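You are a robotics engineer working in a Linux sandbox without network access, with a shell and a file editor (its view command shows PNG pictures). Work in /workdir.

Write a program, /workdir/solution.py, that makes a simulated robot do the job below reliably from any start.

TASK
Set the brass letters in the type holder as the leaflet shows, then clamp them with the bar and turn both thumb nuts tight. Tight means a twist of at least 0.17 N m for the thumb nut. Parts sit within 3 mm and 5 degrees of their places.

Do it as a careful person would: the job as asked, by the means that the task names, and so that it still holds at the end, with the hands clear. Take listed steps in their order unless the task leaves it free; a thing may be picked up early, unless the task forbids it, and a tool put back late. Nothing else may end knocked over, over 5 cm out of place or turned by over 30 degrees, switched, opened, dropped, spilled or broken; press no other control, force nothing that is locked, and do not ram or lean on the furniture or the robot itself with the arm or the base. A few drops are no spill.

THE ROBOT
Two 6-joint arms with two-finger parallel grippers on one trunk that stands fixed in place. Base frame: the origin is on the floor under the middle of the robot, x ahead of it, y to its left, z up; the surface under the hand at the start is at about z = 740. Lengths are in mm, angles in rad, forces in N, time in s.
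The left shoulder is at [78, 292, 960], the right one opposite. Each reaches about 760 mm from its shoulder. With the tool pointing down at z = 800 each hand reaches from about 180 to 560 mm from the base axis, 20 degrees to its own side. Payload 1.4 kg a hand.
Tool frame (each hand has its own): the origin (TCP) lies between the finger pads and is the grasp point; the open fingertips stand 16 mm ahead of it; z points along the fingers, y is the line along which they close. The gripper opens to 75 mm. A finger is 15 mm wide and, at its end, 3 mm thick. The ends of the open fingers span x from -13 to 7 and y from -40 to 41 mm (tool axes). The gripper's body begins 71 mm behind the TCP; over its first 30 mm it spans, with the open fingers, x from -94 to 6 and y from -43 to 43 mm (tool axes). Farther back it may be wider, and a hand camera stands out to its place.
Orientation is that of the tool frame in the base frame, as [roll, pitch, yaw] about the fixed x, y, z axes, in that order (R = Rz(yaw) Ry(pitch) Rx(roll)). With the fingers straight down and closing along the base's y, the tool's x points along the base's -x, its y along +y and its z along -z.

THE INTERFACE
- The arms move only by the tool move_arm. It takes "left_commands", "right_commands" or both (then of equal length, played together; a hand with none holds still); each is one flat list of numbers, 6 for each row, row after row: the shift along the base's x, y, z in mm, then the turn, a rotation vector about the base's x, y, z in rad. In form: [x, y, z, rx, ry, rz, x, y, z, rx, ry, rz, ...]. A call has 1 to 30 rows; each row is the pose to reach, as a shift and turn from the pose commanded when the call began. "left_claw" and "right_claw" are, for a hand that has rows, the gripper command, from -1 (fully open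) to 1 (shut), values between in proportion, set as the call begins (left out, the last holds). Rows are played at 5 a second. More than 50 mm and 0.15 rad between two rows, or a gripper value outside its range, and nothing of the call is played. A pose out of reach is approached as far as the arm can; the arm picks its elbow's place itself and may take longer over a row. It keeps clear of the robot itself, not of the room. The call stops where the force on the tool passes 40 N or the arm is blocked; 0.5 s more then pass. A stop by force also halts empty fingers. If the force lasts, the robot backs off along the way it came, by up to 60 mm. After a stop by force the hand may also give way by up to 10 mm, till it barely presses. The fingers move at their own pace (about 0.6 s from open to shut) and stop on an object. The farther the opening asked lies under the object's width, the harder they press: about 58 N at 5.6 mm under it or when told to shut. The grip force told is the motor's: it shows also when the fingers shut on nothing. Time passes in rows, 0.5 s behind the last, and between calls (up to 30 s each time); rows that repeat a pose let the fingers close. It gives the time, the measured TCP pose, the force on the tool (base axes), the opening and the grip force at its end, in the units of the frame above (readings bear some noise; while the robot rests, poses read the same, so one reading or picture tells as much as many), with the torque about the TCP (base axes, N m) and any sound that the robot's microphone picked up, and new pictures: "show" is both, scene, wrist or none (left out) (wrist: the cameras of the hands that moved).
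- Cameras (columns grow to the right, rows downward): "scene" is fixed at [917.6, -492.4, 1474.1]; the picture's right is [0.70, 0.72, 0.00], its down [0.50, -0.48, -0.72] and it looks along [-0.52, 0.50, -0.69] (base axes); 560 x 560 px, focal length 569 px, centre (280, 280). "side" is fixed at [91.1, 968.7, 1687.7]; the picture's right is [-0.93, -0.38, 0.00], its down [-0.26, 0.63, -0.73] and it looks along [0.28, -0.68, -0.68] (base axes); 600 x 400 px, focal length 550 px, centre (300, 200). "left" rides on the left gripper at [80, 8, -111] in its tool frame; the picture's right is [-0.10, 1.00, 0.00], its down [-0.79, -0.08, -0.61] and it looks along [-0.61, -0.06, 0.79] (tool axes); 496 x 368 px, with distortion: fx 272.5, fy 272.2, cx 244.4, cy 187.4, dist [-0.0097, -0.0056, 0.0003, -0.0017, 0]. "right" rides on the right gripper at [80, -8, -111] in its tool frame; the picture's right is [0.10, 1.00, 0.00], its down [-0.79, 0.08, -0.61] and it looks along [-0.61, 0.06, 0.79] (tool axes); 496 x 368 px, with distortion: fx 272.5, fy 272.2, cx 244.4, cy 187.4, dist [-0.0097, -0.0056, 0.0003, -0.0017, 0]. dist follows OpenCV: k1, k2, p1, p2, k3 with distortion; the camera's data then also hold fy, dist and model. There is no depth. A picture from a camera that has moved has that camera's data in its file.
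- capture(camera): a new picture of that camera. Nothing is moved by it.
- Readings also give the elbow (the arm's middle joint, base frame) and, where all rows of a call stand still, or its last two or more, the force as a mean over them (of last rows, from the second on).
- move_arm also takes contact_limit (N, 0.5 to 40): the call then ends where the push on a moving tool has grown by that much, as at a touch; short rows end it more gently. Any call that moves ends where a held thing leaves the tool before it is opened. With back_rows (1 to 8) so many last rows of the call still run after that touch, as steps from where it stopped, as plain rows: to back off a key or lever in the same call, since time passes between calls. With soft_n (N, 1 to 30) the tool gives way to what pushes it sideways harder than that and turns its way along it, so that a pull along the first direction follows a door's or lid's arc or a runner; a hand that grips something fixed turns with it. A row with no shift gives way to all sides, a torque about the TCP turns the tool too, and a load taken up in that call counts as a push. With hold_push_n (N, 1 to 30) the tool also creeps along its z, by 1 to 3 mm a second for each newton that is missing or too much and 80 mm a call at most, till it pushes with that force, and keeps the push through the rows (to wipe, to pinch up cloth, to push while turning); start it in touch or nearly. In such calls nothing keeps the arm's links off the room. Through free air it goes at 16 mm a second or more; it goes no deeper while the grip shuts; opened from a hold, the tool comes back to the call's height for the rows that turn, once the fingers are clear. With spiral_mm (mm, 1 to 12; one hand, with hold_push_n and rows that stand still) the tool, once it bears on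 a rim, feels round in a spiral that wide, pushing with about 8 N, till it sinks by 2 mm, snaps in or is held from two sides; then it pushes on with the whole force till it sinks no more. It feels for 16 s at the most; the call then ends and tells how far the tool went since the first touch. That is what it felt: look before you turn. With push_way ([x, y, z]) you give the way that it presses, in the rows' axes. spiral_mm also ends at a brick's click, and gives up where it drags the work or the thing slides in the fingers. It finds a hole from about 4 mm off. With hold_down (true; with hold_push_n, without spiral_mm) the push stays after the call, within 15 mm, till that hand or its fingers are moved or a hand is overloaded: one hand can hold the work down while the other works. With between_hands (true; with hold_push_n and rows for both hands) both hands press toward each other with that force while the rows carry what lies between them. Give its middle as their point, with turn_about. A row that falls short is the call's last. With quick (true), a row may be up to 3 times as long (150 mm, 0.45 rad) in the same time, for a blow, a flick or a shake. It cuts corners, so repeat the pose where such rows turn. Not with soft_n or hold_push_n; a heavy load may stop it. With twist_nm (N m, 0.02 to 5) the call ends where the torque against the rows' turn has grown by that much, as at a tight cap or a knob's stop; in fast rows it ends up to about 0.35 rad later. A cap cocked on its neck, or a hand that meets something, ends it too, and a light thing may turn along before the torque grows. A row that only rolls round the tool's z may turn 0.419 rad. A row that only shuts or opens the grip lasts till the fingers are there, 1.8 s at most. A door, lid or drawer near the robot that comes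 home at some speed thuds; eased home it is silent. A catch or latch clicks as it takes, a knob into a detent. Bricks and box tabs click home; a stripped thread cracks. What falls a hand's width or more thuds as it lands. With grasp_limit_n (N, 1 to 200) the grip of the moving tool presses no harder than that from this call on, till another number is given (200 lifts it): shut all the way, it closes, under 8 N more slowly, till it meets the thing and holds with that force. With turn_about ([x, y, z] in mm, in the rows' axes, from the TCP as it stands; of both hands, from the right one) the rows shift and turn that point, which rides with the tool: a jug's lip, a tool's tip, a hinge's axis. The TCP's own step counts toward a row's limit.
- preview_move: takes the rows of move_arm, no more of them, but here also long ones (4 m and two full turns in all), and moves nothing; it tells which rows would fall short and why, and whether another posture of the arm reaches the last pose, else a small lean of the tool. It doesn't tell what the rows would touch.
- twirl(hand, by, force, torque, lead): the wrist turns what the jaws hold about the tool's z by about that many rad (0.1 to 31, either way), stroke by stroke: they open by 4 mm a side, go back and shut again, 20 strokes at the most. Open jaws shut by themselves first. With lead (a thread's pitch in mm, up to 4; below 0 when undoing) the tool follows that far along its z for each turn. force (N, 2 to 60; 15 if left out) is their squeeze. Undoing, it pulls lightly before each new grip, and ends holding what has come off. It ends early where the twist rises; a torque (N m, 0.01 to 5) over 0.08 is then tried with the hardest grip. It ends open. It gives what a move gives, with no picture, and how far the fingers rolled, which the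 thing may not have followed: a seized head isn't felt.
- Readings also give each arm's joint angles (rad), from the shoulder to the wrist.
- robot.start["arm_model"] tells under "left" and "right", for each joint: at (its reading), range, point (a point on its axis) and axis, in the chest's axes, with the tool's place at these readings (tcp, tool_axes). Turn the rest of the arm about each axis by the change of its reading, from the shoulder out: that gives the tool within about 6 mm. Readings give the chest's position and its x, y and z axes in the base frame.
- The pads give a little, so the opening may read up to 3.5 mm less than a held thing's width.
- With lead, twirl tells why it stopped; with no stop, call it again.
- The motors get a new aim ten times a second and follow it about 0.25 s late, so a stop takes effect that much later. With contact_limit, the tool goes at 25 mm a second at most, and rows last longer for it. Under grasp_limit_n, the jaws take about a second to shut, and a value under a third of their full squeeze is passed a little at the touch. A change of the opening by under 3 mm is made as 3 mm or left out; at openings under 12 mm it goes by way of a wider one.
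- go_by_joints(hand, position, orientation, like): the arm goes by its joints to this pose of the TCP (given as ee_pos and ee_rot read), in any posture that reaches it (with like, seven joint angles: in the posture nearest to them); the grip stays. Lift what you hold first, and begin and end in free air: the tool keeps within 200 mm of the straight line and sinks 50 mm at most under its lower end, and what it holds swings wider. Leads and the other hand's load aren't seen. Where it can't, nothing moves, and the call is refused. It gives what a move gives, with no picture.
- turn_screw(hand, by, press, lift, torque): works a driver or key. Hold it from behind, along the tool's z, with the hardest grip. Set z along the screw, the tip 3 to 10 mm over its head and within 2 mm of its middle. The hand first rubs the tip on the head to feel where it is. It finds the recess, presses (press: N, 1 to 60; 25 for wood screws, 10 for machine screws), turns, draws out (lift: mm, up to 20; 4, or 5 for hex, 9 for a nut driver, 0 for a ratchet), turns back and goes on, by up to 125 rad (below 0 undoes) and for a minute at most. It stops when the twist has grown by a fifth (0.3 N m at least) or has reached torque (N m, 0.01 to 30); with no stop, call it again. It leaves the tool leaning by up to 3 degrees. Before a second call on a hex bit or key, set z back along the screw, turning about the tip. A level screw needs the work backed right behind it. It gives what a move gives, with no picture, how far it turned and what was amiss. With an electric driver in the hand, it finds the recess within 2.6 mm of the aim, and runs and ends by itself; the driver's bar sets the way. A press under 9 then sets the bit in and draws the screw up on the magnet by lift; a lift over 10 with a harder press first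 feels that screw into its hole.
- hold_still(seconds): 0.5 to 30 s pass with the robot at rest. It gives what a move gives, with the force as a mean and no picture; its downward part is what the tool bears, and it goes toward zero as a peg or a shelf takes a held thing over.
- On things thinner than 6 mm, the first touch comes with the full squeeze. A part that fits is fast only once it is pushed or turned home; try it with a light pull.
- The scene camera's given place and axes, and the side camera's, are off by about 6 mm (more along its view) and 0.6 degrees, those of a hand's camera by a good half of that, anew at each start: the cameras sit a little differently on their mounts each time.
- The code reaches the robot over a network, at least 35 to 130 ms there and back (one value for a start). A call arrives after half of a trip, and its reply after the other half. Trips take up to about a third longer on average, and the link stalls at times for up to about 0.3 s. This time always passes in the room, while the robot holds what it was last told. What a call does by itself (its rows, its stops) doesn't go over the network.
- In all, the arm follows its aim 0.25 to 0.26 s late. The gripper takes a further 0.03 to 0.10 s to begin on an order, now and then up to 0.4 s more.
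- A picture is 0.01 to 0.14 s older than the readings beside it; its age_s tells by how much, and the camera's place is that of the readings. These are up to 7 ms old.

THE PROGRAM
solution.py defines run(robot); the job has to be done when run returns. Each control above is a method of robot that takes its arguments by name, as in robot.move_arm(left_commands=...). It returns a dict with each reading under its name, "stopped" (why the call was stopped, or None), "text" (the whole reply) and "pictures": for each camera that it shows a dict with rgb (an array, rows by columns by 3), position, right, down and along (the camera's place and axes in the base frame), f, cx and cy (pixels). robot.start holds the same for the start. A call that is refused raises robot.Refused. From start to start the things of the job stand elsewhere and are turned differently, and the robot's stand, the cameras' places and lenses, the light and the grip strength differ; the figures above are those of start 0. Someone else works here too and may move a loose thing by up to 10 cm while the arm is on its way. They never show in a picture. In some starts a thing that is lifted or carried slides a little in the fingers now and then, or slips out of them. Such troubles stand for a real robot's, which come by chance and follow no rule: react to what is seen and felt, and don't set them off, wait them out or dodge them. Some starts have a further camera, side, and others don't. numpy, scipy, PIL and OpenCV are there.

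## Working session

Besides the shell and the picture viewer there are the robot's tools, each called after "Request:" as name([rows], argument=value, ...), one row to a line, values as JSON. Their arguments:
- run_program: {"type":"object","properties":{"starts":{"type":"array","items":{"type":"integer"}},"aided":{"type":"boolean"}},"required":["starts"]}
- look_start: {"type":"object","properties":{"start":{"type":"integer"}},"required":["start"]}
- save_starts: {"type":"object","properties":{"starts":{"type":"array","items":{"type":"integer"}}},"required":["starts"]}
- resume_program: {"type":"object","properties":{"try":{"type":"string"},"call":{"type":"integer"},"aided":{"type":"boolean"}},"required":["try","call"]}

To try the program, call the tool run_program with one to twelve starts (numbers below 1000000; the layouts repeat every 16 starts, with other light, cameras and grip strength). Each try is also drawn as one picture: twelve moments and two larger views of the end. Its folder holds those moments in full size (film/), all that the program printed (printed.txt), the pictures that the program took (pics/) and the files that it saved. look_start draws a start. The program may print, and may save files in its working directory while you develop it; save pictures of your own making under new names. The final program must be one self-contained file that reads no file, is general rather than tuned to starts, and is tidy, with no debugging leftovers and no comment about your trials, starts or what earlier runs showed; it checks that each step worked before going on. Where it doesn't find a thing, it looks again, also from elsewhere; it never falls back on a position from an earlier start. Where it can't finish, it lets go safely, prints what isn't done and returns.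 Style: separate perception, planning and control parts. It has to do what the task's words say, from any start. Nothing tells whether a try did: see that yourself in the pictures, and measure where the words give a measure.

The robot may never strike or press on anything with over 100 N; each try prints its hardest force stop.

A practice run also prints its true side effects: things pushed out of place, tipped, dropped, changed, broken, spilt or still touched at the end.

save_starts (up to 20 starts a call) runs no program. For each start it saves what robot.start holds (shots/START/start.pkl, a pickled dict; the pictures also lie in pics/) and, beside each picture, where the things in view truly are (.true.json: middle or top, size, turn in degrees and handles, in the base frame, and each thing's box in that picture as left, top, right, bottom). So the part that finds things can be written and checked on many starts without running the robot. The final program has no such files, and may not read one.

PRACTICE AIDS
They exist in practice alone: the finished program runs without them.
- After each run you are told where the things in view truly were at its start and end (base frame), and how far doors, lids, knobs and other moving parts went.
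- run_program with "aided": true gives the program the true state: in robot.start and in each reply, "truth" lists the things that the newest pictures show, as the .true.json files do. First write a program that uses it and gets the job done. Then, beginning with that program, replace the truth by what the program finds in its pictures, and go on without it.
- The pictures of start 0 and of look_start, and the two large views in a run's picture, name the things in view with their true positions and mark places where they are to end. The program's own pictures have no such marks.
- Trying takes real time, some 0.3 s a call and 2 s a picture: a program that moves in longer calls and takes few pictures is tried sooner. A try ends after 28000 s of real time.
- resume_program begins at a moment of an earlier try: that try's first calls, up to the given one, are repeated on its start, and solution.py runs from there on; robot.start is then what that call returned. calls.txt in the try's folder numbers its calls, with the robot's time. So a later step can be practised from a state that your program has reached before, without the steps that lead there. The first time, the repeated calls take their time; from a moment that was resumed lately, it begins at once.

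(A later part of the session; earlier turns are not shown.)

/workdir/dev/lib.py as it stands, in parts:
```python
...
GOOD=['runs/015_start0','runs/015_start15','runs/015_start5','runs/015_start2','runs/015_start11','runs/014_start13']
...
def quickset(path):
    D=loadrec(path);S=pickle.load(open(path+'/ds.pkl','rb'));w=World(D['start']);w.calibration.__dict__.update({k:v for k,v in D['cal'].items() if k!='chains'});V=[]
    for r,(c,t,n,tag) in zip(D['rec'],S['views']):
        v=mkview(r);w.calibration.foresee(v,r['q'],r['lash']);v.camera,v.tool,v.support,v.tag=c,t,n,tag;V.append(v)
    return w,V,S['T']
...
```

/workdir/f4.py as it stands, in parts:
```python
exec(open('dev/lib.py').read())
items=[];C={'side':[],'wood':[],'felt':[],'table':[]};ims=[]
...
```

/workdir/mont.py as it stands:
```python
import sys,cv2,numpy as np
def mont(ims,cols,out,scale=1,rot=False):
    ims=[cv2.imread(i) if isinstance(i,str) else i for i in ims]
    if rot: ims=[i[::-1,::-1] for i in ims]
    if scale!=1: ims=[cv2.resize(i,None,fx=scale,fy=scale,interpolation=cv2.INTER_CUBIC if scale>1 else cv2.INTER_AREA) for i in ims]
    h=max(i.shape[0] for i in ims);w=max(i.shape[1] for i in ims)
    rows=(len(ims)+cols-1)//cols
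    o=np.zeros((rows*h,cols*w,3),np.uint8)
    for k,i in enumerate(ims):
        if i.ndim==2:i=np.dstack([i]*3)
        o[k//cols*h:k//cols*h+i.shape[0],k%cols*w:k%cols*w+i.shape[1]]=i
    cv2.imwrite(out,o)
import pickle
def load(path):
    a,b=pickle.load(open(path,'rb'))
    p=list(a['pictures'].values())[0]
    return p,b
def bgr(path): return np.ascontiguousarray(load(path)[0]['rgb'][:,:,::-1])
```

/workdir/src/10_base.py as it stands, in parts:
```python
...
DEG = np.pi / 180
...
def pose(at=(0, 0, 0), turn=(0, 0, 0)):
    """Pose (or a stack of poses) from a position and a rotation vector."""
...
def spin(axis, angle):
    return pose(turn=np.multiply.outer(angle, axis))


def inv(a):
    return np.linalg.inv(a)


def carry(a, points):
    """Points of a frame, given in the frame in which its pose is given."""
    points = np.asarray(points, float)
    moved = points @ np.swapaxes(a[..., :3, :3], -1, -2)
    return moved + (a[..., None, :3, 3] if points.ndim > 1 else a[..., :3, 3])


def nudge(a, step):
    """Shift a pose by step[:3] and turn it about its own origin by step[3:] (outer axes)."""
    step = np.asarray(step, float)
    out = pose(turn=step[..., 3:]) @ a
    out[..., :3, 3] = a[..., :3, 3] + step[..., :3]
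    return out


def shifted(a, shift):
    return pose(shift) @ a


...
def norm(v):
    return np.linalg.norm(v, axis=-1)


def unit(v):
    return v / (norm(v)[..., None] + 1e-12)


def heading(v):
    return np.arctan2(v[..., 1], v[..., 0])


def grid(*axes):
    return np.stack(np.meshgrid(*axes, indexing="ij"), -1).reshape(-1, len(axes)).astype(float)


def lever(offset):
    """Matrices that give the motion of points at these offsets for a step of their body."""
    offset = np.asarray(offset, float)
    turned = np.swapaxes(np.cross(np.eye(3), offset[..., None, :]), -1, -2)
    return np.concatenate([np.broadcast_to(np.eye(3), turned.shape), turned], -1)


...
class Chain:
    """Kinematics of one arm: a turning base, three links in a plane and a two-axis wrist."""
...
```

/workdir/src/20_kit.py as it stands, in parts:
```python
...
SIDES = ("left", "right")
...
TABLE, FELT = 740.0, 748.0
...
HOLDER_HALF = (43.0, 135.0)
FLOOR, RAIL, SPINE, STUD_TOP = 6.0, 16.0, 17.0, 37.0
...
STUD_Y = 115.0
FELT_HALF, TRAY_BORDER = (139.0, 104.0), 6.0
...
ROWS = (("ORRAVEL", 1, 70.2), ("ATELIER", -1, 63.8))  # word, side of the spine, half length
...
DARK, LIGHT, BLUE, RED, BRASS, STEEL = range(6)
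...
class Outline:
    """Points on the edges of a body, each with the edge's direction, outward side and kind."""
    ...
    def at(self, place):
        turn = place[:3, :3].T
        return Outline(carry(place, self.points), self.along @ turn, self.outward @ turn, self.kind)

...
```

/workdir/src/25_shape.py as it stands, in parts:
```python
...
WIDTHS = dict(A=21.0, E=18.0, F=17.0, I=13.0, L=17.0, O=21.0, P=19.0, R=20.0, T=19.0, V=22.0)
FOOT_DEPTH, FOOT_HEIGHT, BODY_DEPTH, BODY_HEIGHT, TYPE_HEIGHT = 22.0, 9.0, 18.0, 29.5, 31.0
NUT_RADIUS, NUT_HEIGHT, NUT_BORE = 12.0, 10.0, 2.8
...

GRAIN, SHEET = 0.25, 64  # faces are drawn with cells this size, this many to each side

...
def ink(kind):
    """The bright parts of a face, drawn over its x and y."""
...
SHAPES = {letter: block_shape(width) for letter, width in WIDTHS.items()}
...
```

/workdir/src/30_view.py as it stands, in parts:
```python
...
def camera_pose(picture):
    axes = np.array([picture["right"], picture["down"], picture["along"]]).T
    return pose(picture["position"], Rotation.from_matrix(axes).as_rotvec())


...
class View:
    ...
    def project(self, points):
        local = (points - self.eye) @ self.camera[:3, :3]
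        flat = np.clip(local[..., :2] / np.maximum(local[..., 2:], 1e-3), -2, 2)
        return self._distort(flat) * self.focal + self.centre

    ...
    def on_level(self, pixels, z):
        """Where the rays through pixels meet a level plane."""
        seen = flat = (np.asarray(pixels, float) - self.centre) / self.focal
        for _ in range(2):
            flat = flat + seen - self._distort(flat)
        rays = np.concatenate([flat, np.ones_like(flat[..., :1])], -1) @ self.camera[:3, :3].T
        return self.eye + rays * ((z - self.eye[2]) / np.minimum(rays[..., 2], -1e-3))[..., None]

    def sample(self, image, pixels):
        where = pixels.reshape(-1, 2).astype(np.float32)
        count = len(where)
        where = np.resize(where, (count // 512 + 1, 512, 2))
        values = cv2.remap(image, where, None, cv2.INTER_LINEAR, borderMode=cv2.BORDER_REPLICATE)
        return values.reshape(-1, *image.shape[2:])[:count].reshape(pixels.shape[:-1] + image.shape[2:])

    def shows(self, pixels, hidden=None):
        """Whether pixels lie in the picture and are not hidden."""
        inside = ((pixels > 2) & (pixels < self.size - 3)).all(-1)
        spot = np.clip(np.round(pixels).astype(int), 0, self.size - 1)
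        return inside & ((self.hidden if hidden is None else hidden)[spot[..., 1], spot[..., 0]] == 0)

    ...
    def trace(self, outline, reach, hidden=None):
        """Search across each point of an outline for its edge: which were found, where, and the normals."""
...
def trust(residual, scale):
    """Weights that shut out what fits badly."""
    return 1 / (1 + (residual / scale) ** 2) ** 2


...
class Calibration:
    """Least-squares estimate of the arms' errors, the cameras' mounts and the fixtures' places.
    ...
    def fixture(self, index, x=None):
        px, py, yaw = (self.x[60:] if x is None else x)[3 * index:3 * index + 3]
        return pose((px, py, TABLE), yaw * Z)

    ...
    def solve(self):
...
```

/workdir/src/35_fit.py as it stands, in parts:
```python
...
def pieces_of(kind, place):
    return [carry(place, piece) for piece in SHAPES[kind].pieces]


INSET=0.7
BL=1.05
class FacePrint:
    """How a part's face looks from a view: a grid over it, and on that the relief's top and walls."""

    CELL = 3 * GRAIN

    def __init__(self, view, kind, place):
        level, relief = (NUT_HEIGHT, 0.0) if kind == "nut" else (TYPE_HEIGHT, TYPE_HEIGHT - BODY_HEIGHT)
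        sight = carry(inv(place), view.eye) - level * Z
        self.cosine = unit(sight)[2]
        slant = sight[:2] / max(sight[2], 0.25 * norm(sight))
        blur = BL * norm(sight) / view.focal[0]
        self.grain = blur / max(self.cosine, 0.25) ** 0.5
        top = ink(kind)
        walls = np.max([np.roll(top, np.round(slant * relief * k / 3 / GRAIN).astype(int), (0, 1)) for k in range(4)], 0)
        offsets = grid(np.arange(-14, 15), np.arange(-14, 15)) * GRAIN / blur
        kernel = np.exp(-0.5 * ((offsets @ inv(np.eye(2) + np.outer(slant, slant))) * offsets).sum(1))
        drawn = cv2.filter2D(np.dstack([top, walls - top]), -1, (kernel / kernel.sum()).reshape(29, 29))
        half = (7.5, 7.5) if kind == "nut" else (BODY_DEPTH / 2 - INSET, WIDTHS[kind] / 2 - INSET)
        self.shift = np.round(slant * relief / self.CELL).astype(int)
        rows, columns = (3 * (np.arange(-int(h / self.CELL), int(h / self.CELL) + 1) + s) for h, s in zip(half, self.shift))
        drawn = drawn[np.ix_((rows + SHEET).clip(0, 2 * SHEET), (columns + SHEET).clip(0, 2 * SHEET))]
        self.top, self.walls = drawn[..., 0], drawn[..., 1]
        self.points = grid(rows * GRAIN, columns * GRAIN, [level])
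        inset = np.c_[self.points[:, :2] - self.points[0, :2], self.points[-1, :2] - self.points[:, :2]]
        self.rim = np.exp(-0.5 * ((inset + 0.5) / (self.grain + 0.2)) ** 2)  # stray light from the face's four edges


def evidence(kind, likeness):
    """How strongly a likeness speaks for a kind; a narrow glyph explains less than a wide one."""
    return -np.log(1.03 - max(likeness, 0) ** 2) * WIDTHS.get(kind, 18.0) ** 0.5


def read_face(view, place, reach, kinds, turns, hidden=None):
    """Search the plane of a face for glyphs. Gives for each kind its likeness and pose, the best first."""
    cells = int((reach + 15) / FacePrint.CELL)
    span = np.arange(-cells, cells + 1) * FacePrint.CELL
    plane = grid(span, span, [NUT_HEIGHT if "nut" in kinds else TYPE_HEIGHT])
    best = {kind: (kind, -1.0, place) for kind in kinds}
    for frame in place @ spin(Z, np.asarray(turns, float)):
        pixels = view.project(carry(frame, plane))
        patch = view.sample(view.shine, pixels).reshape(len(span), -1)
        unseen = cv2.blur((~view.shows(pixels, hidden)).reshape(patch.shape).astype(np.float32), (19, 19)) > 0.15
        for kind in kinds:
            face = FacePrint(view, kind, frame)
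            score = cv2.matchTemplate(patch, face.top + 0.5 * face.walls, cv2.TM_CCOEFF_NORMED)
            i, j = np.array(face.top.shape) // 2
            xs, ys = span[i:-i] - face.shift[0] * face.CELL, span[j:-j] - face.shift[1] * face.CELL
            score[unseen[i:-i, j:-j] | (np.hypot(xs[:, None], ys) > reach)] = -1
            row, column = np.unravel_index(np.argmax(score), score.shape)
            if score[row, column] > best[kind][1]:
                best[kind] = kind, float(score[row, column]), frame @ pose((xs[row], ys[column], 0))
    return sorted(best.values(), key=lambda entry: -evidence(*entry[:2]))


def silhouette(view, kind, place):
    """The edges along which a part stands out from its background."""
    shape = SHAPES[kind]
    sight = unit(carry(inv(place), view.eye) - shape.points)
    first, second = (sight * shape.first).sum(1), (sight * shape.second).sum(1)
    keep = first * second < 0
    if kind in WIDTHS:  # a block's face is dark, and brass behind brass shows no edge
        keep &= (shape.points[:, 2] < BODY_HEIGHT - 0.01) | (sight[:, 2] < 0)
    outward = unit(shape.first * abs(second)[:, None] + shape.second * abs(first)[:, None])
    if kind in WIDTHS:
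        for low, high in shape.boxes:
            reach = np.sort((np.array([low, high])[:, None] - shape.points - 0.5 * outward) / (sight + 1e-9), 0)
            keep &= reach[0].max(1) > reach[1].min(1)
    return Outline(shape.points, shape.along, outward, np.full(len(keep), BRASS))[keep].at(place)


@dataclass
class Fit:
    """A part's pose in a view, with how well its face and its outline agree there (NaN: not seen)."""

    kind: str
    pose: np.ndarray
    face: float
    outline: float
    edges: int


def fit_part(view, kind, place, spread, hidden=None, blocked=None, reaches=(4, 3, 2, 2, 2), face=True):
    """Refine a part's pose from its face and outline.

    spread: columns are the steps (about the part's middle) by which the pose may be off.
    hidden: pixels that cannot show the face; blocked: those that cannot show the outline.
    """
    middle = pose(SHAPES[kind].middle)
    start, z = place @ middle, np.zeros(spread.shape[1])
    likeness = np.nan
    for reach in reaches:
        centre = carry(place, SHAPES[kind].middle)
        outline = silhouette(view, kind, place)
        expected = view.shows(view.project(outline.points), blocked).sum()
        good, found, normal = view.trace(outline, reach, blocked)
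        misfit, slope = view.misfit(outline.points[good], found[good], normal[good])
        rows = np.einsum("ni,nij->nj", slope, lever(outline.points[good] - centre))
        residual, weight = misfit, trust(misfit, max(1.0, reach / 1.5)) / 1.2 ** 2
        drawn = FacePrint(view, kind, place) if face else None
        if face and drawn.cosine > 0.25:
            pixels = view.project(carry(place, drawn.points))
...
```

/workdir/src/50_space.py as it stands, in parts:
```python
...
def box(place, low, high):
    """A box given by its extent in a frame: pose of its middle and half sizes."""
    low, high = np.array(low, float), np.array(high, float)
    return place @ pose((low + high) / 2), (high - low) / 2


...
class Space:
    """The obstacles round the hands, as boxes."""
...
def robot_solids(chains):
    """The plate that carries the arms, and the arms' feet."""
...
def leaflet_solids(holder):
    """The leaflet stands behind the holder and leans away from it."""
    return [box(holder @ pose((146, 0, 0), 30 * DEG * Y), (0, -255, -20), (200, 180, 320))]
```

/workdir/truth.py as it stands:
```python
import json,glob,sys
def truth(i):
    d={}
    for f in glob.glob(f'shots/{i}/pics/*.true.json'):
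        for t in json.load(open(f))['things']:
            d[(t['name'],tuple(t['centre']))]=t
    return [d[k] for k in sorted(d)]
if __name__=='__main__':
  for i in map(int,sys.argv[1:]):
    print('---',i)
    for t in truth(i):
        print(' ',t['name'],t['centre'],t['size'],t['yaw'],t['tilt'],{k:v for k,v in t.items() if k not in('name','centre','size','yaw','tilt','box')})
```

```bash
cd /workdir && python - <<'E'
s=open('src/35_fit.py').read()
s=s.replace("INSET=0.7\nBL=1.05\n","")
a=s.index('class FacePrint');b=s.index('def evidence')
s=s[:a]+'''@lru_cache(maxsize=4000)
def draw_face(kind, slant, blur):
    """The top and the walls of a face's relief as seen aslant, and the grid on which they are given."""
    slant, top = np.array(slant), ink(kind)
    level, relief = (NUT_HEIGHT, 0.0) if kind == "nut" else (TYPE_HEIGHT, TYPE_HEIGHT - BODY_HEIGHT)
    walls = np.max([np.roll(top, np.round(slant * relief * k / 3 / GRAIN).astype(int), (0, 1)) for k in range(4)], 0)
    span = np.arange(-12, 13) * GRAIN / blur
    offsets = grid(span, span)
    kernel = np.exp(-0.5 * ((offsets @ inv(np.eye(2) + np.outer(slant, slant))) * offsets).sum(1))
    drawn = cv2.filter2D(np.dstack([top, walls - top]), -1, (kernel / kernel.sum()).reshape(len(span), -1))
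    half = (7.5, 7.5) if kind == "nut" else (BODY_DEPTH / 2 - 1.4, WIDTHS[kind] / 2 - 1.4)
    xs, ys = (3 * (np.arange(-int(h / CELL), int(h / CELL) + 1) + round(s * relief / CELL)) for h, s in zip(half, slant))
    drawn = drawn[np.ix_((xs + SHEET).clip(0, 2 * SHEET), (ys + SHEET).clip(0, 2 * SHEET))]
    return drawn[..., 0], drawn[..., 1], grid(xs * GRAIN, ys * GRAIN, [level]).astype(np.float32)


def face_sight(view, place):
    """How a view sees the face of a part: the cosine, the slant, and the blur in mm."""
    sight = carry(inv(place), view.eye) - 25 * Z
    slant = np.round(10 * sight[:2] / max(sight[2], 0.25 * norm(sight))) / 10
    return unit(sight)[2], tuple(slant), round(0.95 * norm(sight) / view.focal[0], 1)


'''+s[b:]
a=s.index('def read_face');b=s.index('def silhouette')
s=s[:a]+'''def read_face(view, place, reach, kinds, turns, hidden=None):
    """Search the plane of a face for glyphs. Gives for each kind its likeness and pose, the best first."""
    span = np.arange(-int((reach + 14) / CELL), int((reach + 14) / CELL) + 1) * CELL
    plane = grid(span, span, [NUT_HEIGHT if "nut" in kinds else TYPE_HEIGHT])
    best = {kind: (kind, -1.0, place) for kind in kinds}
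    for frame in place @ spin(Z, np.asarray(turns, float)):
        pixels = view.project(carry(frame, plane))
        patch = view.sample(view.shine, pixels).reshape(len(span), -1)
        unseen = cv2.blur((~view.shows(pixels, hidden)).reshape(patch.shape).astype(np.float32), (19, 19)) > 0.15
        for kind in kinds:
            top, walls, points = draw_face(kind, *face_sight(view, frame)[1:])
            score = cv2.matchTemplate(patch, top + 0.5 * walls, cv2.TM_CCOEFF_NORMED)
            i, j = np.array(top.shape) // 2
            xs, ys = span[i:-i] - points[:, 0].mean(), span[j:-j] - points[:, 1].mean()
            score[unseen[i:-i, j:-j] | (np.hypot(xs[:, None], ys) > reach)] = -1
            row, column = np.unravel_index(np.argmax(score), score.shape)
            if score[row, column] > best[kind][1]:
                best[kind] = kind, float(score[row, column]), frame @ pose((xs[row], ys[column], 0))
    return sorted(best.values(), key=lambda entry: -evidence(*entry[:2]))


def face_equations(view, kind, place, hidden):
    """The likeness of a face, and points on it with their misfits, slopes and weights; None if it is not seen."""
    cosine, slant, blur = face_sight(view, place)
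    if cosine < 0.25:
        return None
    top, walls, local = draw_face(kind, slant, blur)
    blur /= cosine ** 0.5
    inset = np.c_[local[:, :2] - local[0, :2], local[-1, :2] - local[:, :2]]
    rim = np.exp(-0.5 * ((inset + 0.5) / (blur + 0.2)) ** 2)  # stray light from the face's four edges
    points = carry(place, local)
    pixels = view.project(points)
    seen = view.shows(pixels, hidden)
    if seen.mean() < 0.65:
        return None
    top, walls, local, rim, points, pixels = (a[seen] for a in (top.ravel(), walls.ravel(), local, rim, points, pixels))
    values = view.sample(view.shine, pixels).astype(float)
    gains = np.linalg.lstsq(np.c_[top, walls, top ** 0, rim], values, rcond=1e-3)[0]
    shade = top + walls * np.clip(gains[1] / max(gains[0], 1), 0, 0.9)
    likeness = float(np.corrcoef(shade, values + 1e-4 * shade)[0, 1])
    gradient = np.stack([view.sample(view.shine, pixels + d) - view.sample(view.shine, pixels - d)
                         for d in np.eye(2) / 2], -1)
    centre = carry(place, SHAPES[kind].middle)
    rows = np.einsum("ni,nij->nj", (gradient[:, None] @ view.slope(points))[:, 0], lever(points - centre))
    basis = np.linalg.qr(np.c_[shade, top ** 0, shade[:, None] * local[:, :2], rim])[0]
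    rest, rows = values - basis @ (basis.T @ values), rows - basis @ (basis.T @ rows)
    noise = rest.std() + 1e-3
    return likeness, rest, rows, trust(rest, 4 * noise) * (0.25 / blur / noise) ** 2


def passage(origins, ways, low, high):
    """Where lines enter and leave a box; they miss it if they would leave before they enter."""
    ends = np.sort((np.array([low, high])[:, None] - origins) / (ways + 1e-9), 0)
    return ends[0].max(-1), ends[1].min(-1)


'''+s[b:]
a=s.index('    if kind in WIDTHS:\n        for low');
s=s[:a]+'''    if kind in WIDTHS:
        for low, high in shape.boxes:
            keep &= np.greater(*passage(shape.points + 0.5 * outward, sight, low, high))
    edge, rounding = (STEEL, 0.1) if kind == "bar" else (BRASS, 0.4)
    return Outline(shape.points - rounding * outward, shape.along, outward, np.full(len(keep), edge))[keep].at(place)


@dataclass
class Fit:
    """A part's pose in a view, with how well its face and its outline agree there (NaN: not seen)."""

    kind: str
    pose: np.ndarray
    face: float
    outline: float


FREE = np.diag([6, 6, 6, 0.2, 0.2, 0.2])
LEVEL = np.diag([6, 6, 0, 0, 0, 0.2])


def fit_part(view, kind, place, spread, masks=(None, None), reaches=(4, 3, 2, 2, 2), face=True):
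    """Refine a part's pose from its face and its outline.

    The columns of spread are the steps, about the part's middle, by which the pose may be off.
    The masks hold the pixels that cannot show the face, and those that cannot show the outline.
    """
    middle = pose(SHAPES[kind].middle)
    start, z = place @ middle, np.zeros(spread.shape[1])
    for reach in reaches:
        outline = silhouette(view, kind, place)
        expected = view.shows(view.project(outline.points), masks[1]).sum()
        good, found, normal = view.trace(outline, reach, masks[1])
        misfit, slope = view.misfit(outline.points[good], found[good], normal[good])
        rows = np.einsum("ni,nij->nj", slope, lever(outline.points[good] - carry(place, SHAPES[kind].middle)))
        parts = [(misfit, rows, trust(misfit, max(1.2, reach / 1.5)) / 1.5 ** 2)]
        glyph = face_equations(view, kind, place, masks[0]) if face else None
        residual, rows, weight = map(np.concatenate, zip(*parts, *([glyph[1:]] if glyph else [])))
        rows = rows @ spread
        z = z - np.linalg.solve(rows.T @ (rows * weight[:, None]) + np.eye(len(z)), rows.T @ (weight * residual) + z)
        place = nudge(start, spread @ z) @ inv(middle)
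    share = trust(misfit, 2.0).sum() / expected if expected > 10 else np.nan
    return Fit(kind, place, glyph[0] if glyph else np.nan, share)


def cover(view, kind, place, masks):
    """How much of a part's picture is brass, how much of a band round it, and how much of it shows."""
    body = view.paint(pieces_of(kind, place))
    band = (cv2.dilate(body, np.ones((7, 7), np.uint8)) > body) & (masks[1] == 0)
    inside = (body > 0) & (masks[0] == 0)
    showing = view.shows(view.project(carry(place, SHAPES[kind].points)), masks[0]).mean()
    return view.brass[inside].sum() / max(inside.sum(), 1), view.brass[band].sum() / max(band.sum(), 1), showing


def match_outlines(view, guesses, reach, blocked):
    """Shift each guess (kind, pose) over the table to where its picture covers the brass best; best first."""
    centre = view.project(carry(guesses[0][1], SHAPES[guesses[0][0]].middle))
    scale = view.focal[0] / norm(guesses[0][1][:3, 3] - view.eye)
    small, large = int(24 * scale) + 4, int((24 + reach) * scale) + 4
    window = lambda image, half: cv2.getRectSubPix(image, (2 * half + 1,) * 2, tuple(map(float, np.round(centre))))
    votes = window(((2 * view.brass - 1) * (blocked == 0)).astype(np.float32), large)
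    found = []
    for kind, place in guesses:
        body = window(view.paint(pieces_of(kind, place)), small)
        band = cv2.dilate(body, np.ones((5, 5), np.uint8)) - body
        score = cv2.matchTemplate(votes, body.astype(np.float32) - 0.5 * band, cv2.TM_CCORR)
        shift = np.array(np.unravel_index(np.argmax(score), score.shape))[::-1] - (large - small)
        middle = carry(place, SHAPES[kind].middle)
        found.append((score.max(), kind, shifted(place, view.on_level(view.project(middle) + shift, middle[2]) - middle)))
    return [entry[1:] for entry in sorted(found, key=lambda entry: -entry[0])]


'''
open('src/35_fit.py','w').write(s)
s=open('src/25_shape.py').read()
s=s.replace("GRAIN, SHEET = 0.25, 64  # faces are drawn with cells this size, this many to each side","GRAIN, SHEET = 0.25, 56  # faces are drawn with cells this size, this many to each side\nCELL = 3 * GRAIN  # and are compared with pictures on a grid this fine")
s+='''LEAN = np.pi / 2 + np.arctan((FOOT_DEPTH - BODY_DEPTH) / 2 / (BODY_HEIGHT - FOOT_HEIGHT))
RESTS = pose(turn=[0 * X, np.pi / 2 * X, -np.pi / 2 * X, LEAN * Y, -LEAN * Y, np.pi * X])  # upright, lying, on its face


def resting(kind, turn, at, ground):
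    """The pose of a part that is turned like this, has its middle over a point and touches the ground."""
    low = carry(turn, SHAPES[kind].corners)[..., 2].min(-1)
    shift = np.asarray(at, float) * (1, 1, 0) - carry(turn, SHAPES[kind].middle) * (1, 1, 0)
    return shifted(turn, shift + np.multiply.outer(ground - low, Z))


'''
open('src/25_shape.py','w').write(s)
E
cat > src/45_world.py <<'E'
# ======================================================================================
# Perception: keeping track of the parts
# ======================================================================================


@dataclass(eq=False)
class Thing:
    """A loose part. While its face has not been read, its kind is a guess from its outline."""

    kind: str
    pose: np.ndarray
    read: bool = False
    grain: float = 9.0  # mm a pixel in the view that gave its pose
    seen: int = 0  # the number of the view that last showed it
    looks: int = 0
    failures: int = 0
    done: bool = False
    views: list = field(default_factory=list)

    @property
    def middle(self):
        return carry(self.pose, SHAPES[self.kind].middle)

    @property
    def upright(self):
        return self.pose[2, 2] > 0.99

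    def solids(self):
        return [box(self.pose, low, high) for low, high in SHAPES[self.kind].boxes]


class World:
    """What the program believes about the table."""

    def __init__(self, start):
        self.chains = {side: Chain(start, side) for side in SIDES}
        mounts = {}
        for side in SIDES:
            turn = Rotation.from_euler("xyz", start[f"{side}_ee_rot"]).as_rotvec()
            mounts[side] = inv(pose(start[f"{side}_ee_pos"], turn)) @ camera_pose(start["pictures"][side])
        self.calibration = Calibration(self.chains, mounts)
        self.things = []
        self.views = 0

    @property
    def holder(self):
        return self.calibration.fixture(0)

    def walls(self):
        """The tall things that stand still."""
        return robot_solids(self.chains) + (leaflet_solids(self.holder) if self.calibration.known[0] else [])

    def space(self, without=(), holder=True):
        solids = self.walls()
        if self.calibration.known[0] and holder:
            solids.append(box(self.holder, (-HOLDER_HALF[0], -HOLDER_HALF[1], 0), (*HOLDER_HALF, SPINE)))
            solids += [box(self.holder, (-3, y - 3, 0), (3, y + 3, STUD_TOP)) for y in (-STUD_Y, STUD_Y)]
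        half = np.add(FELT_HALF, TRAY_BORDER)
        for index in (1, 2):
            if self.calibration.known[index]:
                solids.append(box(self.calibration.fixture(index), (*-half, 0), (*half, FELT - TABLE)))
        if self.calibration.known[2]:
            solids += [box(self.calibration.fixture(2), (x - 6, -100, 0), (x + 6, -50, 16)) for x in (-60, 60)]
        return Space(solids + [solid for thing in self.things if thing not in without for solid in thing.solids()])

    def grounds(self, point):
        """The heights of the level tops that a part with its middle over this point may rest on."""
        local = abs(carry(inv(self.holder), point))[:2]
        if (local < HOLDER_HALF).all():
            return [TABLE + FLOOR, TABLE + RAIL] if local[1] < ROWS[0][2] else [TABLE + RAIL]
        for index in (1, 2):
            local = abs(carry(inv(self.calibration.fixture(index)), point))[:2]
            if self.calibration.known[index] and (local < np.add(FELT_HALF, TRAY_BORDER)).all():
                return [FELT]
        return [TABLE]

    def in_sight(self, view, point):
        """Whether a point lies over the table, with no wall between it and the camera."""
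        x, y, _ = carry(inv(self.holder), point)
        for place, half in self.walls():
            eye, end = carry(inv(place), np.array([view.eye, point]))
            enter, leave = passage(eye[None], end - eye, -half, half)
            if max(enter[0], 0) < min(leave[0], 1):
                return False
        return -235 < x < 260 and abs(y) < 560

    def masks(self, view, point, thing=None):
        """The pixels that other things hide in front of a point, and those that they take up at all."""
        others = [other for other in self.things if other is not thing and other.kind != "lump"
                  and np.cross(unit(other.middle - view.eye), unit(point - view.eye)) @ np.cross(
                      unit(other.middle - view.eye), unit(point - view.eye)) < (1.0 if other.kind == "bar" else 0.2)]
        nearer = [other for other in others if other.kind != "bar"
                  and norm((other.middle - view.eye)[:2]) < norm((point - view.eye)[:2])]
        paint = lambda things, grow: view.paint([p for t in things for p in pieces_of(t.kind, t.pose)], grow)
        return view.hidden | paint(nearer, 0), view.hidden | paint(others, 2)

    def lower(self, view, kind, place, height):
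        """Move a part along the line of sight till its lowest corner is at this height."""
        ray = carry(place, SHAPES[kind].middle * (1, 1, 1.6)) - view.eye
        return shifted(place, ray * (height - carry(place, SHAPES[kind].corners)[:, 2].min()) / min(ray[2], -1.0))

    def refine(self, view, kind, place, masks, face=True):
        """Fit a part freely; if it then nearly rests on a level top, make it rest there."""
        fit = fit_part(view, kind, place, FREE, masks, face=face)
        ups = RESTS[:, 2, :3] @ fit.pose[:3, :3].T
        up = ups[np.argmax(ups[:, 2])]
        low = carry(fit.pose, SHAPES[kind].corners)[:, 2].min()
        if up[2] < np.cos(10 * DEG):
            if abs(low - TABLE) < 6:
                fit.pose = self.lower(view, kind, fit.pose, TABLE)
            return fit
        centre = pose(SHAPES[kind].middle * (1, 1, 1.6))
        place = nudge(fit.pose @ centre, np.r_[0, 0, 0, np.cross(up, Z)]) @ inv(centre)
        for height in sorted((TABLE, TABLE + FLOOR, FELT, TABLE + RAIL), key=lambda height: abs(height - low)):
            laid = self.lower(view, kind, place, height)
            close = abs(height - low) < 0.03 * norm(laid[:3, 3] - view.eye) + 2
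            if close and height in self.grounds(carry(laid, SHAPES[kind].middle)):
                return fit_part(view, kind, laid, LEVEL, masks, (2, 2, 2), face)
        return fit

    def read(self, view, faces, reach, turns, masks, kinds=tuple(WIDTHS)):
        """The best fit of a glyph or a nut near any of these poses of a face; None if nothing fits."""
        guesses = [guess for place in faces if face_sight(view, place)[0] > 0.35
                   for guess in read_face(view, place, reach, kinds, turns, masks[0])[:4] if guess[1] > 0.55]
        fits = [self.refine(view, kind, place, masks) for kind, _, place in guesses]
        fits = [fit for fit in fits if fit.face > 0.9 and not fit.outline < 0.15 + 0.3 * (fit.kind == "nut")
                and cover(view, fit.kind, fit.pose, masks)[0] > 0.15]
        return max(fits, key=lambda fit: evidence(fit.kind, fit.face), default=None)

    def guess_lying(self, view, thing, masks):
        """The lying block whose outline agrees best with all close views of a thing."""
        turns = [spin(Z, yaw) @ RESTS[rest] for rest in (1, 3) for yaw in np.arange(0, 360, 15) * DEG]
        turns += [spin(Z, yaw) @ RESTS[5] for yaw in np.arange(0, 180, 20) * DEG]
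        ground = self.grounds(thing.middle)[-1]
        guesses = [(kind, resting(kind, turn, thing.middle, ground)) for kind in "ILTV" for turn in turns]
        guesses = match_outlines(view, guesses, 14, masks[1])[:8] + [(thing.kind, thing.pose)] * (thing.kind in WIDTHS)
        flip = lambda kind, place: nudge(place @ pose(SHAPES[kind].middle), np.pi * np.eye(6)[5]) @ pose(-SHAPES[kind].middle)
        guesses += [(kind, flip(kind, place)) for kind, place in guesses[:3] + guesses[8:]]
        thing.views = thing.views[-3:] + [view]
        best = (0.45, "lump", thing.pose)
        all_masks = [self.masks(seen, thing.middle, thing) for seen in thing.views]
        for kind, place in guesses:
            scores = []
            for seen, seen_masks in zip(thing.views, all_masks):
                fit = fit_part(seen, kind, place, LEVEL, seen_masks, (4, 2, 2), face=False)
                inside, round_it, _ = cover(seen, kind, fit.pose, seen_masks)
                blank = face_sight(seen, place)[0] > 0.45  # a face in plain sight would have been read
                scores.append((np.nan_to_num(fit.outline) + inside - round_it) / 2 - 0.3 * blank)
                place = fit.pose
            best = max(best, (np.mean(scores), kind, place), key=lambda entry: entry[0])
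        thing.score=best[0]
        return best[1:] if best[1] != "lump" else ("lump", resting("lump", RESTS[0], thing.middle, ground))

    def identify(self, view, thing):
        """Try to tell what an unread thing is."""
        masks, ground = self.masks(view, thing.middle, thing), self.grounds(thing.middle)[-1]
        under = lambda height: pose(view.on_level(view.project(thing.middle), ground + 0.6 * height) * (1, 1, 0) + ground * Z)
        fit = self.read(view, [under(NUT_HEIGHT)], 14, [0], masks, ("nut",))
        fit = fit or self.read(view, [under(TYPE_HEIGHT)], 18, np.arange(0, 360, 15) * DEG, masks)
        if not fit and norm(thing.middle - view.eye) < 240:
            thing.kind, thing.pose = self.guess_lying(view, thing, masks)
            if thing.kind != "lump":
                ends = [thing.pose, thing.pose @ pose(BODY_HEIGHT * Z, np.pi * X)]
                fit = self.read(view, ends, 7, np.arange(4) * np.pi / 2, masks)
        if fit:
            self.take(thing, view, fit)

    def take(self, thing, view, fit):
        thing.kind, thing.pose, thing.read, thing.views = fit.kind, fit.pose, True, []
        thing.grain, thing.seen = self.grain(view, fit.pose), self.views

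    @staticmethod
    def grain(view, place):
        return norm(place[:3, 3] - view.eye) / view.focal[0] / max(face_sight(view, place)[0], 0.3) ** 0.5

    def follow(self, view, thing):
        """Check a known thing against a view. Tells whether it is still there."""
        masks = self.masks(view, thing.middle, thing)
        inside, _, showing = cover(view, thing.kind, thing.pose, masks)
        if showing < 0.8:
            return True
        if inside < 0.08:
            return False
        if not thing.read:
            self.identify(view, thing)
            thing.seen = self.views
            return True
        grain, cosine = self.grain(view, thing.pose), face_sight(view, thing.pose)[0]
        if cosine > 0.4 and grain < 1.3:
            kinds = tuple(WIDTHS) if thing.kind in WIDTHS and grain < 0.9 * thing.grain else (thing.kind,)
            fit = self.read(view, [thing.pose], 6, [0], masks, kinds)
            if fit and (grain < max(1.3 * thing.grain, 0.8) or norm(fit.pose[:3, 3] - thing.pose[:3, 3]) > 5):
                self.take(thing, view, fit)
            return bool(fit) or thing.done or showing < 0.97 or cosine < 0.6
        if not thing.upright and norm(thing.middle - view.eye) < 220:
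            fit = self.refine(view, thing.kind, thing.pose, masks, face=False)
            if fit.outline > 0.55:
                thing.pose, thing.seen = fit.pose, self.views
            return not fit.outline < 0.25
        return True

    def discover(self, view, covers=()):
        """Add the brass in a view that no known thing explains."""
        for _ in range(20):
            known = view.paint([piece for thing in self.things for piece in pieces_of(thing.kind, thing.pose)] + list(covers), 4)
            loose = ((view.brass > 0.6) & (known == 0) & (view.hidden == 0)).astype(np.uint8)
            loose = cv2.morphologyEx(cv2.morphologyEx(loose, cv2.MORPH_OPEN, np.ones((2, 2))), cv2.MORPH_CLOSE, np.ones((5, 5)))
            depth = cv2.distanceTransform(loose, cv2.DIST_L2, 3)
            count, labels, stats, centres = cv2.connectedComponentsWithStats(loose)
            blobs = []
            for label in range(1, count):
                own = depth * (labels == label)
                core = np.argwhere(own > 0.7 * own.max())[:, ::-1]
                pixel = core[np.argmin(norm(core - centres[label]))]
                point = view.on_level(pixel, TABLE + 18)
                scale = norm(point - view.eye) / view.focal[0]
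                if (own.max() * scale > 4.5 and 130 < stats[label, 4] * scale ** 2 < 5000 and scale < 1.35
                        and unit(view.eye - point)[2] > 0.55 and self.in_sight(view, point)):
                    blobs.append((scale, point))
            blobs = [blob for blob in blobs if all(norm((blob[1] - thing.middle)[:2]) > 14 for thing in self.things)]
            if not blobs:
                return
            point = min(blobs, key=lambda blob: blob[0])[1]
            self.things.append(Thing("lump", resting("lump", RESTS[0], point, self.grounds(point)[-1]), seen=self.views))
            self.identify(view, self.things[-1])
            self.merge(self.things[-1])

    def merge(self, thing):
        """Drop what is known of others that take up the place of this thing."""
        reach = lambda other: 22 if other.kind == "lump" and thing.read else 11
        self.things = [other for other in self.things if other is thing or other.kind == "bar"
                       or norm((other.middle - thing.middle)[:2]) > reach(other)]

    def observe(self, view, held=None):
        """Bring the things up to date with a view."""
        self.views += 1
        for thing in sorted(self.things, key=lambda thing: (not thing.read, norm(thing.middle - view.eye))):
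            near = norm(thing.middle - view.eye) < 370 and unit(view.eye - thing.middle)[2] > 0.35
            if thing not in self.things or thing is held or thing.kind == "bar" or not near:
                continue
            if view.shows(view.project(thing.middle)) and self.in_sight(view, thing.middle):
                if not self.follow(view, thing):
                    self.things.remove(thing)
                elif thing.seen == self.views:
                    self.merge(thing)
        self.discover(view)


E
cat > f6.py <<'E'
exec(open('dev/lib.py').read())
def report(w,T):
    out=[];used=set()
    for t in T:
        c=min(w.things,key=lambda th:norm(th.middle-t['centre']));e=norm(c.middle-t['centre']);used.add(c)
        tilt=np.arccos(c.pose[2,2])/DEG;dy=(heading(c.pose[:3,0])-t['yaw']+np.pi)%(2*np.pi)-np.pi
        if t['letter'] in 'OI':dy=(dy+np.pi/2)%np.pi-np.pi/2
        if c.kind!=t['letter'] or not c.read or e>6 or abs(tilt-t['tilt'])>4 or (t['tilt']==0 and abs(dy)>3*DEG):out.append(f"[{t['letter']}{t['tilt']}->{c.kind}{'' if c.read else '?'} e{e:.0f} t{tilt:.0f} y{dy/DEG:.0f}]")
    print('  ',' '.join(out),'| extra',[(c.kind,*c.middle.round().astype(int).tolist()) for c in w.things if c not in used])
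for path in sys.argv[1:] or GOOD:
    w,V,T=quickset(path);t0=time.time();print(path)
    H=w.calibration.fixture(2);w.things.append(Thing('bar',H@pose((0,-75,16),np.pi/2*Z),True))
    for i,v in enumerate(V):
        if i and V[i-1].tag=='tray' and v.tag not in('tray','holder'):report(w,T);print('  ',time.time()-t0)
        w.observe(v)
    report(w,T);print('  ',time.time()-t0)
E
python f6.py
```

```text
runs/015_start0
   [E96->lump? e4 t0 y-83] [E90->lump? e11 t0 y172] [I90->lump? e9 t0 y-39] [L96->lump? e3 t0 y160] | extra [('bar', 453, -369, 760), ('nut', 301, -231, 750), ('nut', 481, -303, 753), ('F', 476, 229, 763), ('P', 346, 295, 763)]
   19.07050108909607Traceback (most recent call last):
  File "/workdir/f6.py", line 15, in <module>
    w.observe(v)
    ~~~~~~~~~^^^
  File "/workdir/src/45_world.py", line 242, in observe
    if not self.follow(view, thing):
           ~~~~~~~~~~~^^^^^^^^^^^^^
  File "/workdir/src/45_world.py", line 185, in follow
    self.identify(view, thing)
    ~~~~~~~~~~~~~^^^^^^^^^^^^^
  File "/workdir/src/45_world.py", line 161, in identify
    thing.kind, thing.pose = self.guess_lying(view, thing, masks)
                             ~~~~~~~~~~~~~~~~^^^^^^^^^^^^^^^^^^^^
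  File "/workdir/src/45_world.py", line 136, in guess_lying
    guesses = match_outlines(view, guesses, 14, masks[1])[:8] + [(thing.kind, thing.pose)] * (thing.kind in WIDTHS)
              ~~~~~~~~~~~~~~^^^^^^^^^^^^^^^^^^^^^^^^^^^^^
  File "/workdir/src/35_fit.py", line 168, in match_outlines
    score = cv2.matchTemplate(votes, body.astype(np.float32) - 0.5 * band, cv2.TM_CCORR)
cv2.error: OpenCV(4.12.0) /io/opencv/modules/imgproc/src/templmatch.cpp:1168: error: (-215:Assertion failed) (depth == CV_8U || depth == CV_32F) && type == _templ.type() && _img.dims() <= 2 in function 'matchTemplate'
```

```bash
cd /workdir && sed -i 's/body.astype(np.float32) - 0.5 \* band, cv2.TM_CCORR/(body - 0.5 * band).astype(np.float32), cv2.TM_CCORR/' src/35_fit.py && export OMP_NUM_THREADS=1 OPENBLAS_NUM_THREADS=1 && (python f6.py runs/015_start0 runs/015_start15 runs/015_start5 > o1.txt 2>&1 & python f6.py runs/015_start2 runs/015_start11 runs/014_start13 > o2.txt 2>&1; wait; cat o1.txt o2.txt)
```

```text
runs/015_start0
   [E96->lump? e4 t0 y-83] [E90->lump? e11 t0 y172] [I90->lump? e9 t0 y-39] [L96->lump? e3 t0 y160] | extra [('bar', 453, -369, 760), ('nut', 301, -231, 750), ('nut', 481, -303, 753), ('F', 476, 229, 763), ('P', 346, 295, 763)]
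   18.873026847839355
   [E96->T? e1 t96 y-1] [E90->L e9 t0 y-85] [I90->I? e1 t90 y-37] [L96->L? e1 t96 y-180] | extra [('bar', 453, -369, 760), ('nut', 298, -237, 757), ('F', 476, 229, 763), ('P', 346, 295, 763), ('nut', 480, -303, 753), ('I', 495, -366, 758)]
   41.710975885391235
runs/015_start15
   [E96->lump? e3 t0 y169] [I90->I? e1 t90 y-13] [L90->lump? e12 t0 y67] | extra [('bar', 405, -465, 760), ('nut', 434, -364, 753), ('nut', 524, -410, 753), ('F', 429, 127, 763), ('P', 297, 190, 763)]
   20.47820210456848
   [E96->lump? e3 t0 y169] [I90->I? e2 t90 y-11] [L90->L? e1 t90 y178] | extra [('bar', 405, -465, 760), ('nut', 519, -406, 760), ('F', 428, 127, 763), ('P', 296, 189, 763), ('nut', 433, -364, 753)]
   38.68069529533386
runs/015_start5
   [E96->L? e0 t96 y-180] | extra [('bar', 443, -477, 760), ('nut', 325, -417, 755), ('nut', 397, -335, 753), ('F', 483, 113, 763), ('I', 353, 176, 763)]
   23.750450611114502
   [E96->T? e1 t96 y180] | extra [('bar', 443, -477, 760), ('nut', 389, -327, 763), ('F', 482, 113, 763), ('P', 353, 179, 763), ('lump', 453, 292, 753), ('nut', 325, -418, 753), ('V', 493, -479, 758), ('T', 526, -480, 758)]
   39.49438118934631
/workdir/f6.py:6: RuntimeWarning: invalid value encountered in arccos
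  tilt=np.arccos(c.pose[2,2])/DEG;dy=(heading(c.pose[:3,0])-t['yaw']+np.pi)%(2*np.pi)-np.pi
runs/015_start2
   [A90->lump? e5 t0 y-31] [E0->E e14 t0 y1] [I90->E e87 t0 y13] | extra [('bar', 487, -381, 760), ('nut', 541, -282, 753), ('lump', 637, -256, 753), ('lump', 388, -202, 761), ('lump', 431, -401, 761), ('F', 540, 209, 763), ('P', 411, 278, 763)]
   23.01446270942688
   [A90->P e25 t11 y131] [E0->E e7 t0 y2] [E0->E e6 t0 y1] [I90->I? e4 t90 y-58] [R0->R e7 t0 y1] | extra [('bar', 487, -381, 760), ('nut', 544, -279, 753), ('lump', 637, -256, 753), ('F', 539, 210, 763), ('P', 412, 279, 763)]
   42.85292840003967
runs/015_start11
   [E0->lump? e2 t0 y-48] [I90->lump? e11 t0 y-65] | extra [('bar', 396, -474, 760), ('nut', 253, -359, 753), ('lump', 451, -361, 761), ('F', 409, 109, 763), ('lump', 296, 190, 761)]
   15.841830492019653
   [I90->I? e1 t90 y-38] | extra [('bar', 396, -474, 760), ('nut', 451, -361, 753), ('F', 409, 109, 763), ('P', 287, 190, 763), ('I', 250, -366, 755)]
   35.4454607963562
runs/014_start13
   [A90->lump? e3 t0 y-87] [E0->lump? e12 t0 y-56] [E90->lump? e11 t0 y79] [O90->lump? e3 t0 y-38] [R0->lump? e6 t0 y-108] | extra [('bar', 339, -426, 760), ('nut', 464, -341, 753), ('nut', 366, -387, 753), ('F', 382, 165, 763), ('P', 253, 232, 763)]
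   18.076139211654663
   [A90->lump? e3 t0 y-87] [A0->lump? e8 t0 y-45] [E0->I e8 t5 y-0] [E90->L? e2 t96 y-87] [O90->lump? e3 t0 y-38] [R0->R e10 t0 y-1] | extra [('bar', 339, -426, 760), ('F', 383, 165, 763), ('P', 253, 232, 763), ('nut', 393, -318, 756), ('nut', 366, -388, 753), ('lump', 596, 124, 753)]
   32.02359342575073
```

```bash
cd /workdir && cat > f7.py <<'E'
exec(open('dev/lib.py').read())
for path in sys.argv[1:]:
    w,V,T=quickset(path);print(path,w.calibration.x[60:]);rows={}
    for n,t in enumerate(T):
        if t['tilt']:continue
        B=pose((*t['centre'][:2],t['foot']),t['yaw']*Z)
        for i,v in enumerate(V):
            d=v.eye-carry(B,25*Z)
            if norm(d)<330 and unit(d)[2]>0.5 and v.shows(v.project(carry(B,SHAPES[t['letter']].corners))).all():
                k,l,p=read_face(v,B,14,[t['letter']],[0])[0];g=fit_part(v,k,p,LEVEL)
                if g.face>.9:rows.setdefault(i,[]).append(f"{k}{n}({(g.pose-B)[0,3]:.1f},{(g.pose-B)[1,3]:.1f})")
    for i in sorted(rows):print(i,V[i].side[0],V[i].support,' '.join(rows[i]))
E
python f7.py runs/015_start2 runs/014_start13 | cut -c1-170
```

```text
runs/015_start2 [ 530.89  -17.03   -0.03  509.67  274.03   -0.03  490.06 -306.29   -0.03]
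6 r 321 R11(2.4,5.9)
9 r 244 R11(1.5,3.3) T12(1.0,2.9)
10 r 152 R9(-0.1,0.1)
11 r 91 T12(-1.0,-0.8)
14 r 280 R11(0.7,1.2) T12(0.5,1.0)
21 l 304 E3(-2.5,4.5)
24 l 200 A0(-2.2,0.8) E2(-1.3,0.4) L6(-1.3,1.1) O8(-2.2,1.1) R10(-2.1,0.8)
25 l 67 O8(-2.6,0.9)
26 l 93 L6(-0.4,-1.1)
27 l 45 E3(-0.9,-0.2) E4(-0.1,0.3) L7(-0.3,-0.5)
28 l 94 E3(-0.8,0.8) E4(-0.4,1.5) L7(-0.7,0.9)
29 l 276 L6(-1.0,0.8)
32 l 36 O8(-2.8,1.8)
33 l 0 A0(-1.9,-1.5) O8(-1.9,-1.5)
34 l 28 E4(-1.9,2.6)
35 l 35 E4(-2.3,3.6) L7(-2.8,2.8)
36 l 0 A0(-0.6,-1.1)
37 l 25 A0(-3.4,1.4) R10(-3.4,2.0)
40 l 119 E3(-1.8,2.6) L7(-2.1,2.6)
41 l 35 E4(-3.1,5.7) L6(-2.7,3.4) L7(-3.2,4.5) O8(-3.8,2.8)
42 l 140 E3(-2.2,3.8) L6(-2.8,2.4) L7(-2.5,3.5) R10(-3.2,2.1)
43 l 0 L6(-0.8,2.0)
44 l 102 E2(-1.6,1.1) R10(-2.6,1.3)
45 l 48 R10(-2.1,1.2)
46 l 139 E3(-3.4,6.1)
47 l 39 E3(-2.3,3.5) L7(-2.6,3.3)
48 l 141 L7(-0.7,0.8)
49 l 52 A0(-2.8,1.6) E3(-2.1,2.7) E4(-1.8,3.8) R10(-2.7,1.6)
50 l 161 E2(-2.1,1.7) L6(-3.0,2.0) R10(-3.2,1.9)
51 l 63 E2(-0.9,0.0) R10(-1.7,0.7)
52 l 207 L6(1.7,-3.9)
53 l 192 E2(-2.9,6.0) R10(-4.4,6.1)
54 r 63 R11(1.1,3.3)
55 r 223 R11(-0.9,-3.1) T12(-2.0,-2.8)
57 r 86 R11(-0.4,-0.2) T12(-0.6,-0.3)
58 r 0 R9(-3.2,-1.8)
60 r 0 T12(-1.0,3.2)
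62 r 0 R9(-0.8,-1.1)
63 r 0 V13(-0.7,0.6)
64 r 0 R9(-3.2,-0.4)
65 r 125 V13(2.6,2.9)
66 r 49 R11(0.6,2.4) V13(0.3,2.3)
runs/014_start13 [ 376.51  -60.69   -0.02  350.9   230.4    -0.02  340.79 -350.69   -0.02]
5 r 254 R11(0.7,0.6)
6 r 262 R11(0.5,0.8)
9 r 199 V13(-0.1,0.4)
10 r 159 T12(-0.9,-0.8) V13(-0.1,0.8)
12 r 0 R11(4.8,-2.6)
13 r 63 R11(10.0,0.1)
14 r 237 R11(1.3,0.6)
20 l 257 E2(-0.6,-0.4) L7(-0.6,-0.1)
21 l 327 L7(-0.8,0.2)
24 l 184 E2(-0.7,0.4) I5(-0.7,0.6) L6(-1.1,-0.2)
25 l 137 I5(-0.6,0.2) L6(-1.3,-0.6)
26 l 93 A1(-0.1,0.6) E2(-0.7,0.0) I5(-1.1,0.2) R9(-0.9,0.3)
27 l 57 A1(-0.8,0.8) L7(-0.8,0.5)
28 l 92 L7(-0.9,0.9)
29 l 274 E2(-0.4,0.5) E3(-0.5,0.6) I5(-0.5,0.5) L7(-0.3,0.4) R9(-0.6,0.5)
30 r 94 V13(-0.2,0.1)
32 r 0 R10(10.1,-2.2)
33 r 0 R11(0.3,0.8)
34 r 80 V13(-0.1,0.2)
35 l 198 E2(-0.2,0.8)
36 l 88 L7(-0.4,0.3)
37 l 110 E2(-1.1,0.4)
38 l 95 R9(-0.6,0.5)
39 l 93 L7(0.2,5.1)
40 l 33 A1(-0.0,0.0)
41 l 0 E3(3.3,-1.2)
42 l 0 E3(3.2,-1.3)
43 l 49 A1(0.3,-0.1) E3(0.3,-0.1) I5(0.7,-0.1) R9(1.0,-0.3)
44 l 42 A1(2.4,0.0)
```

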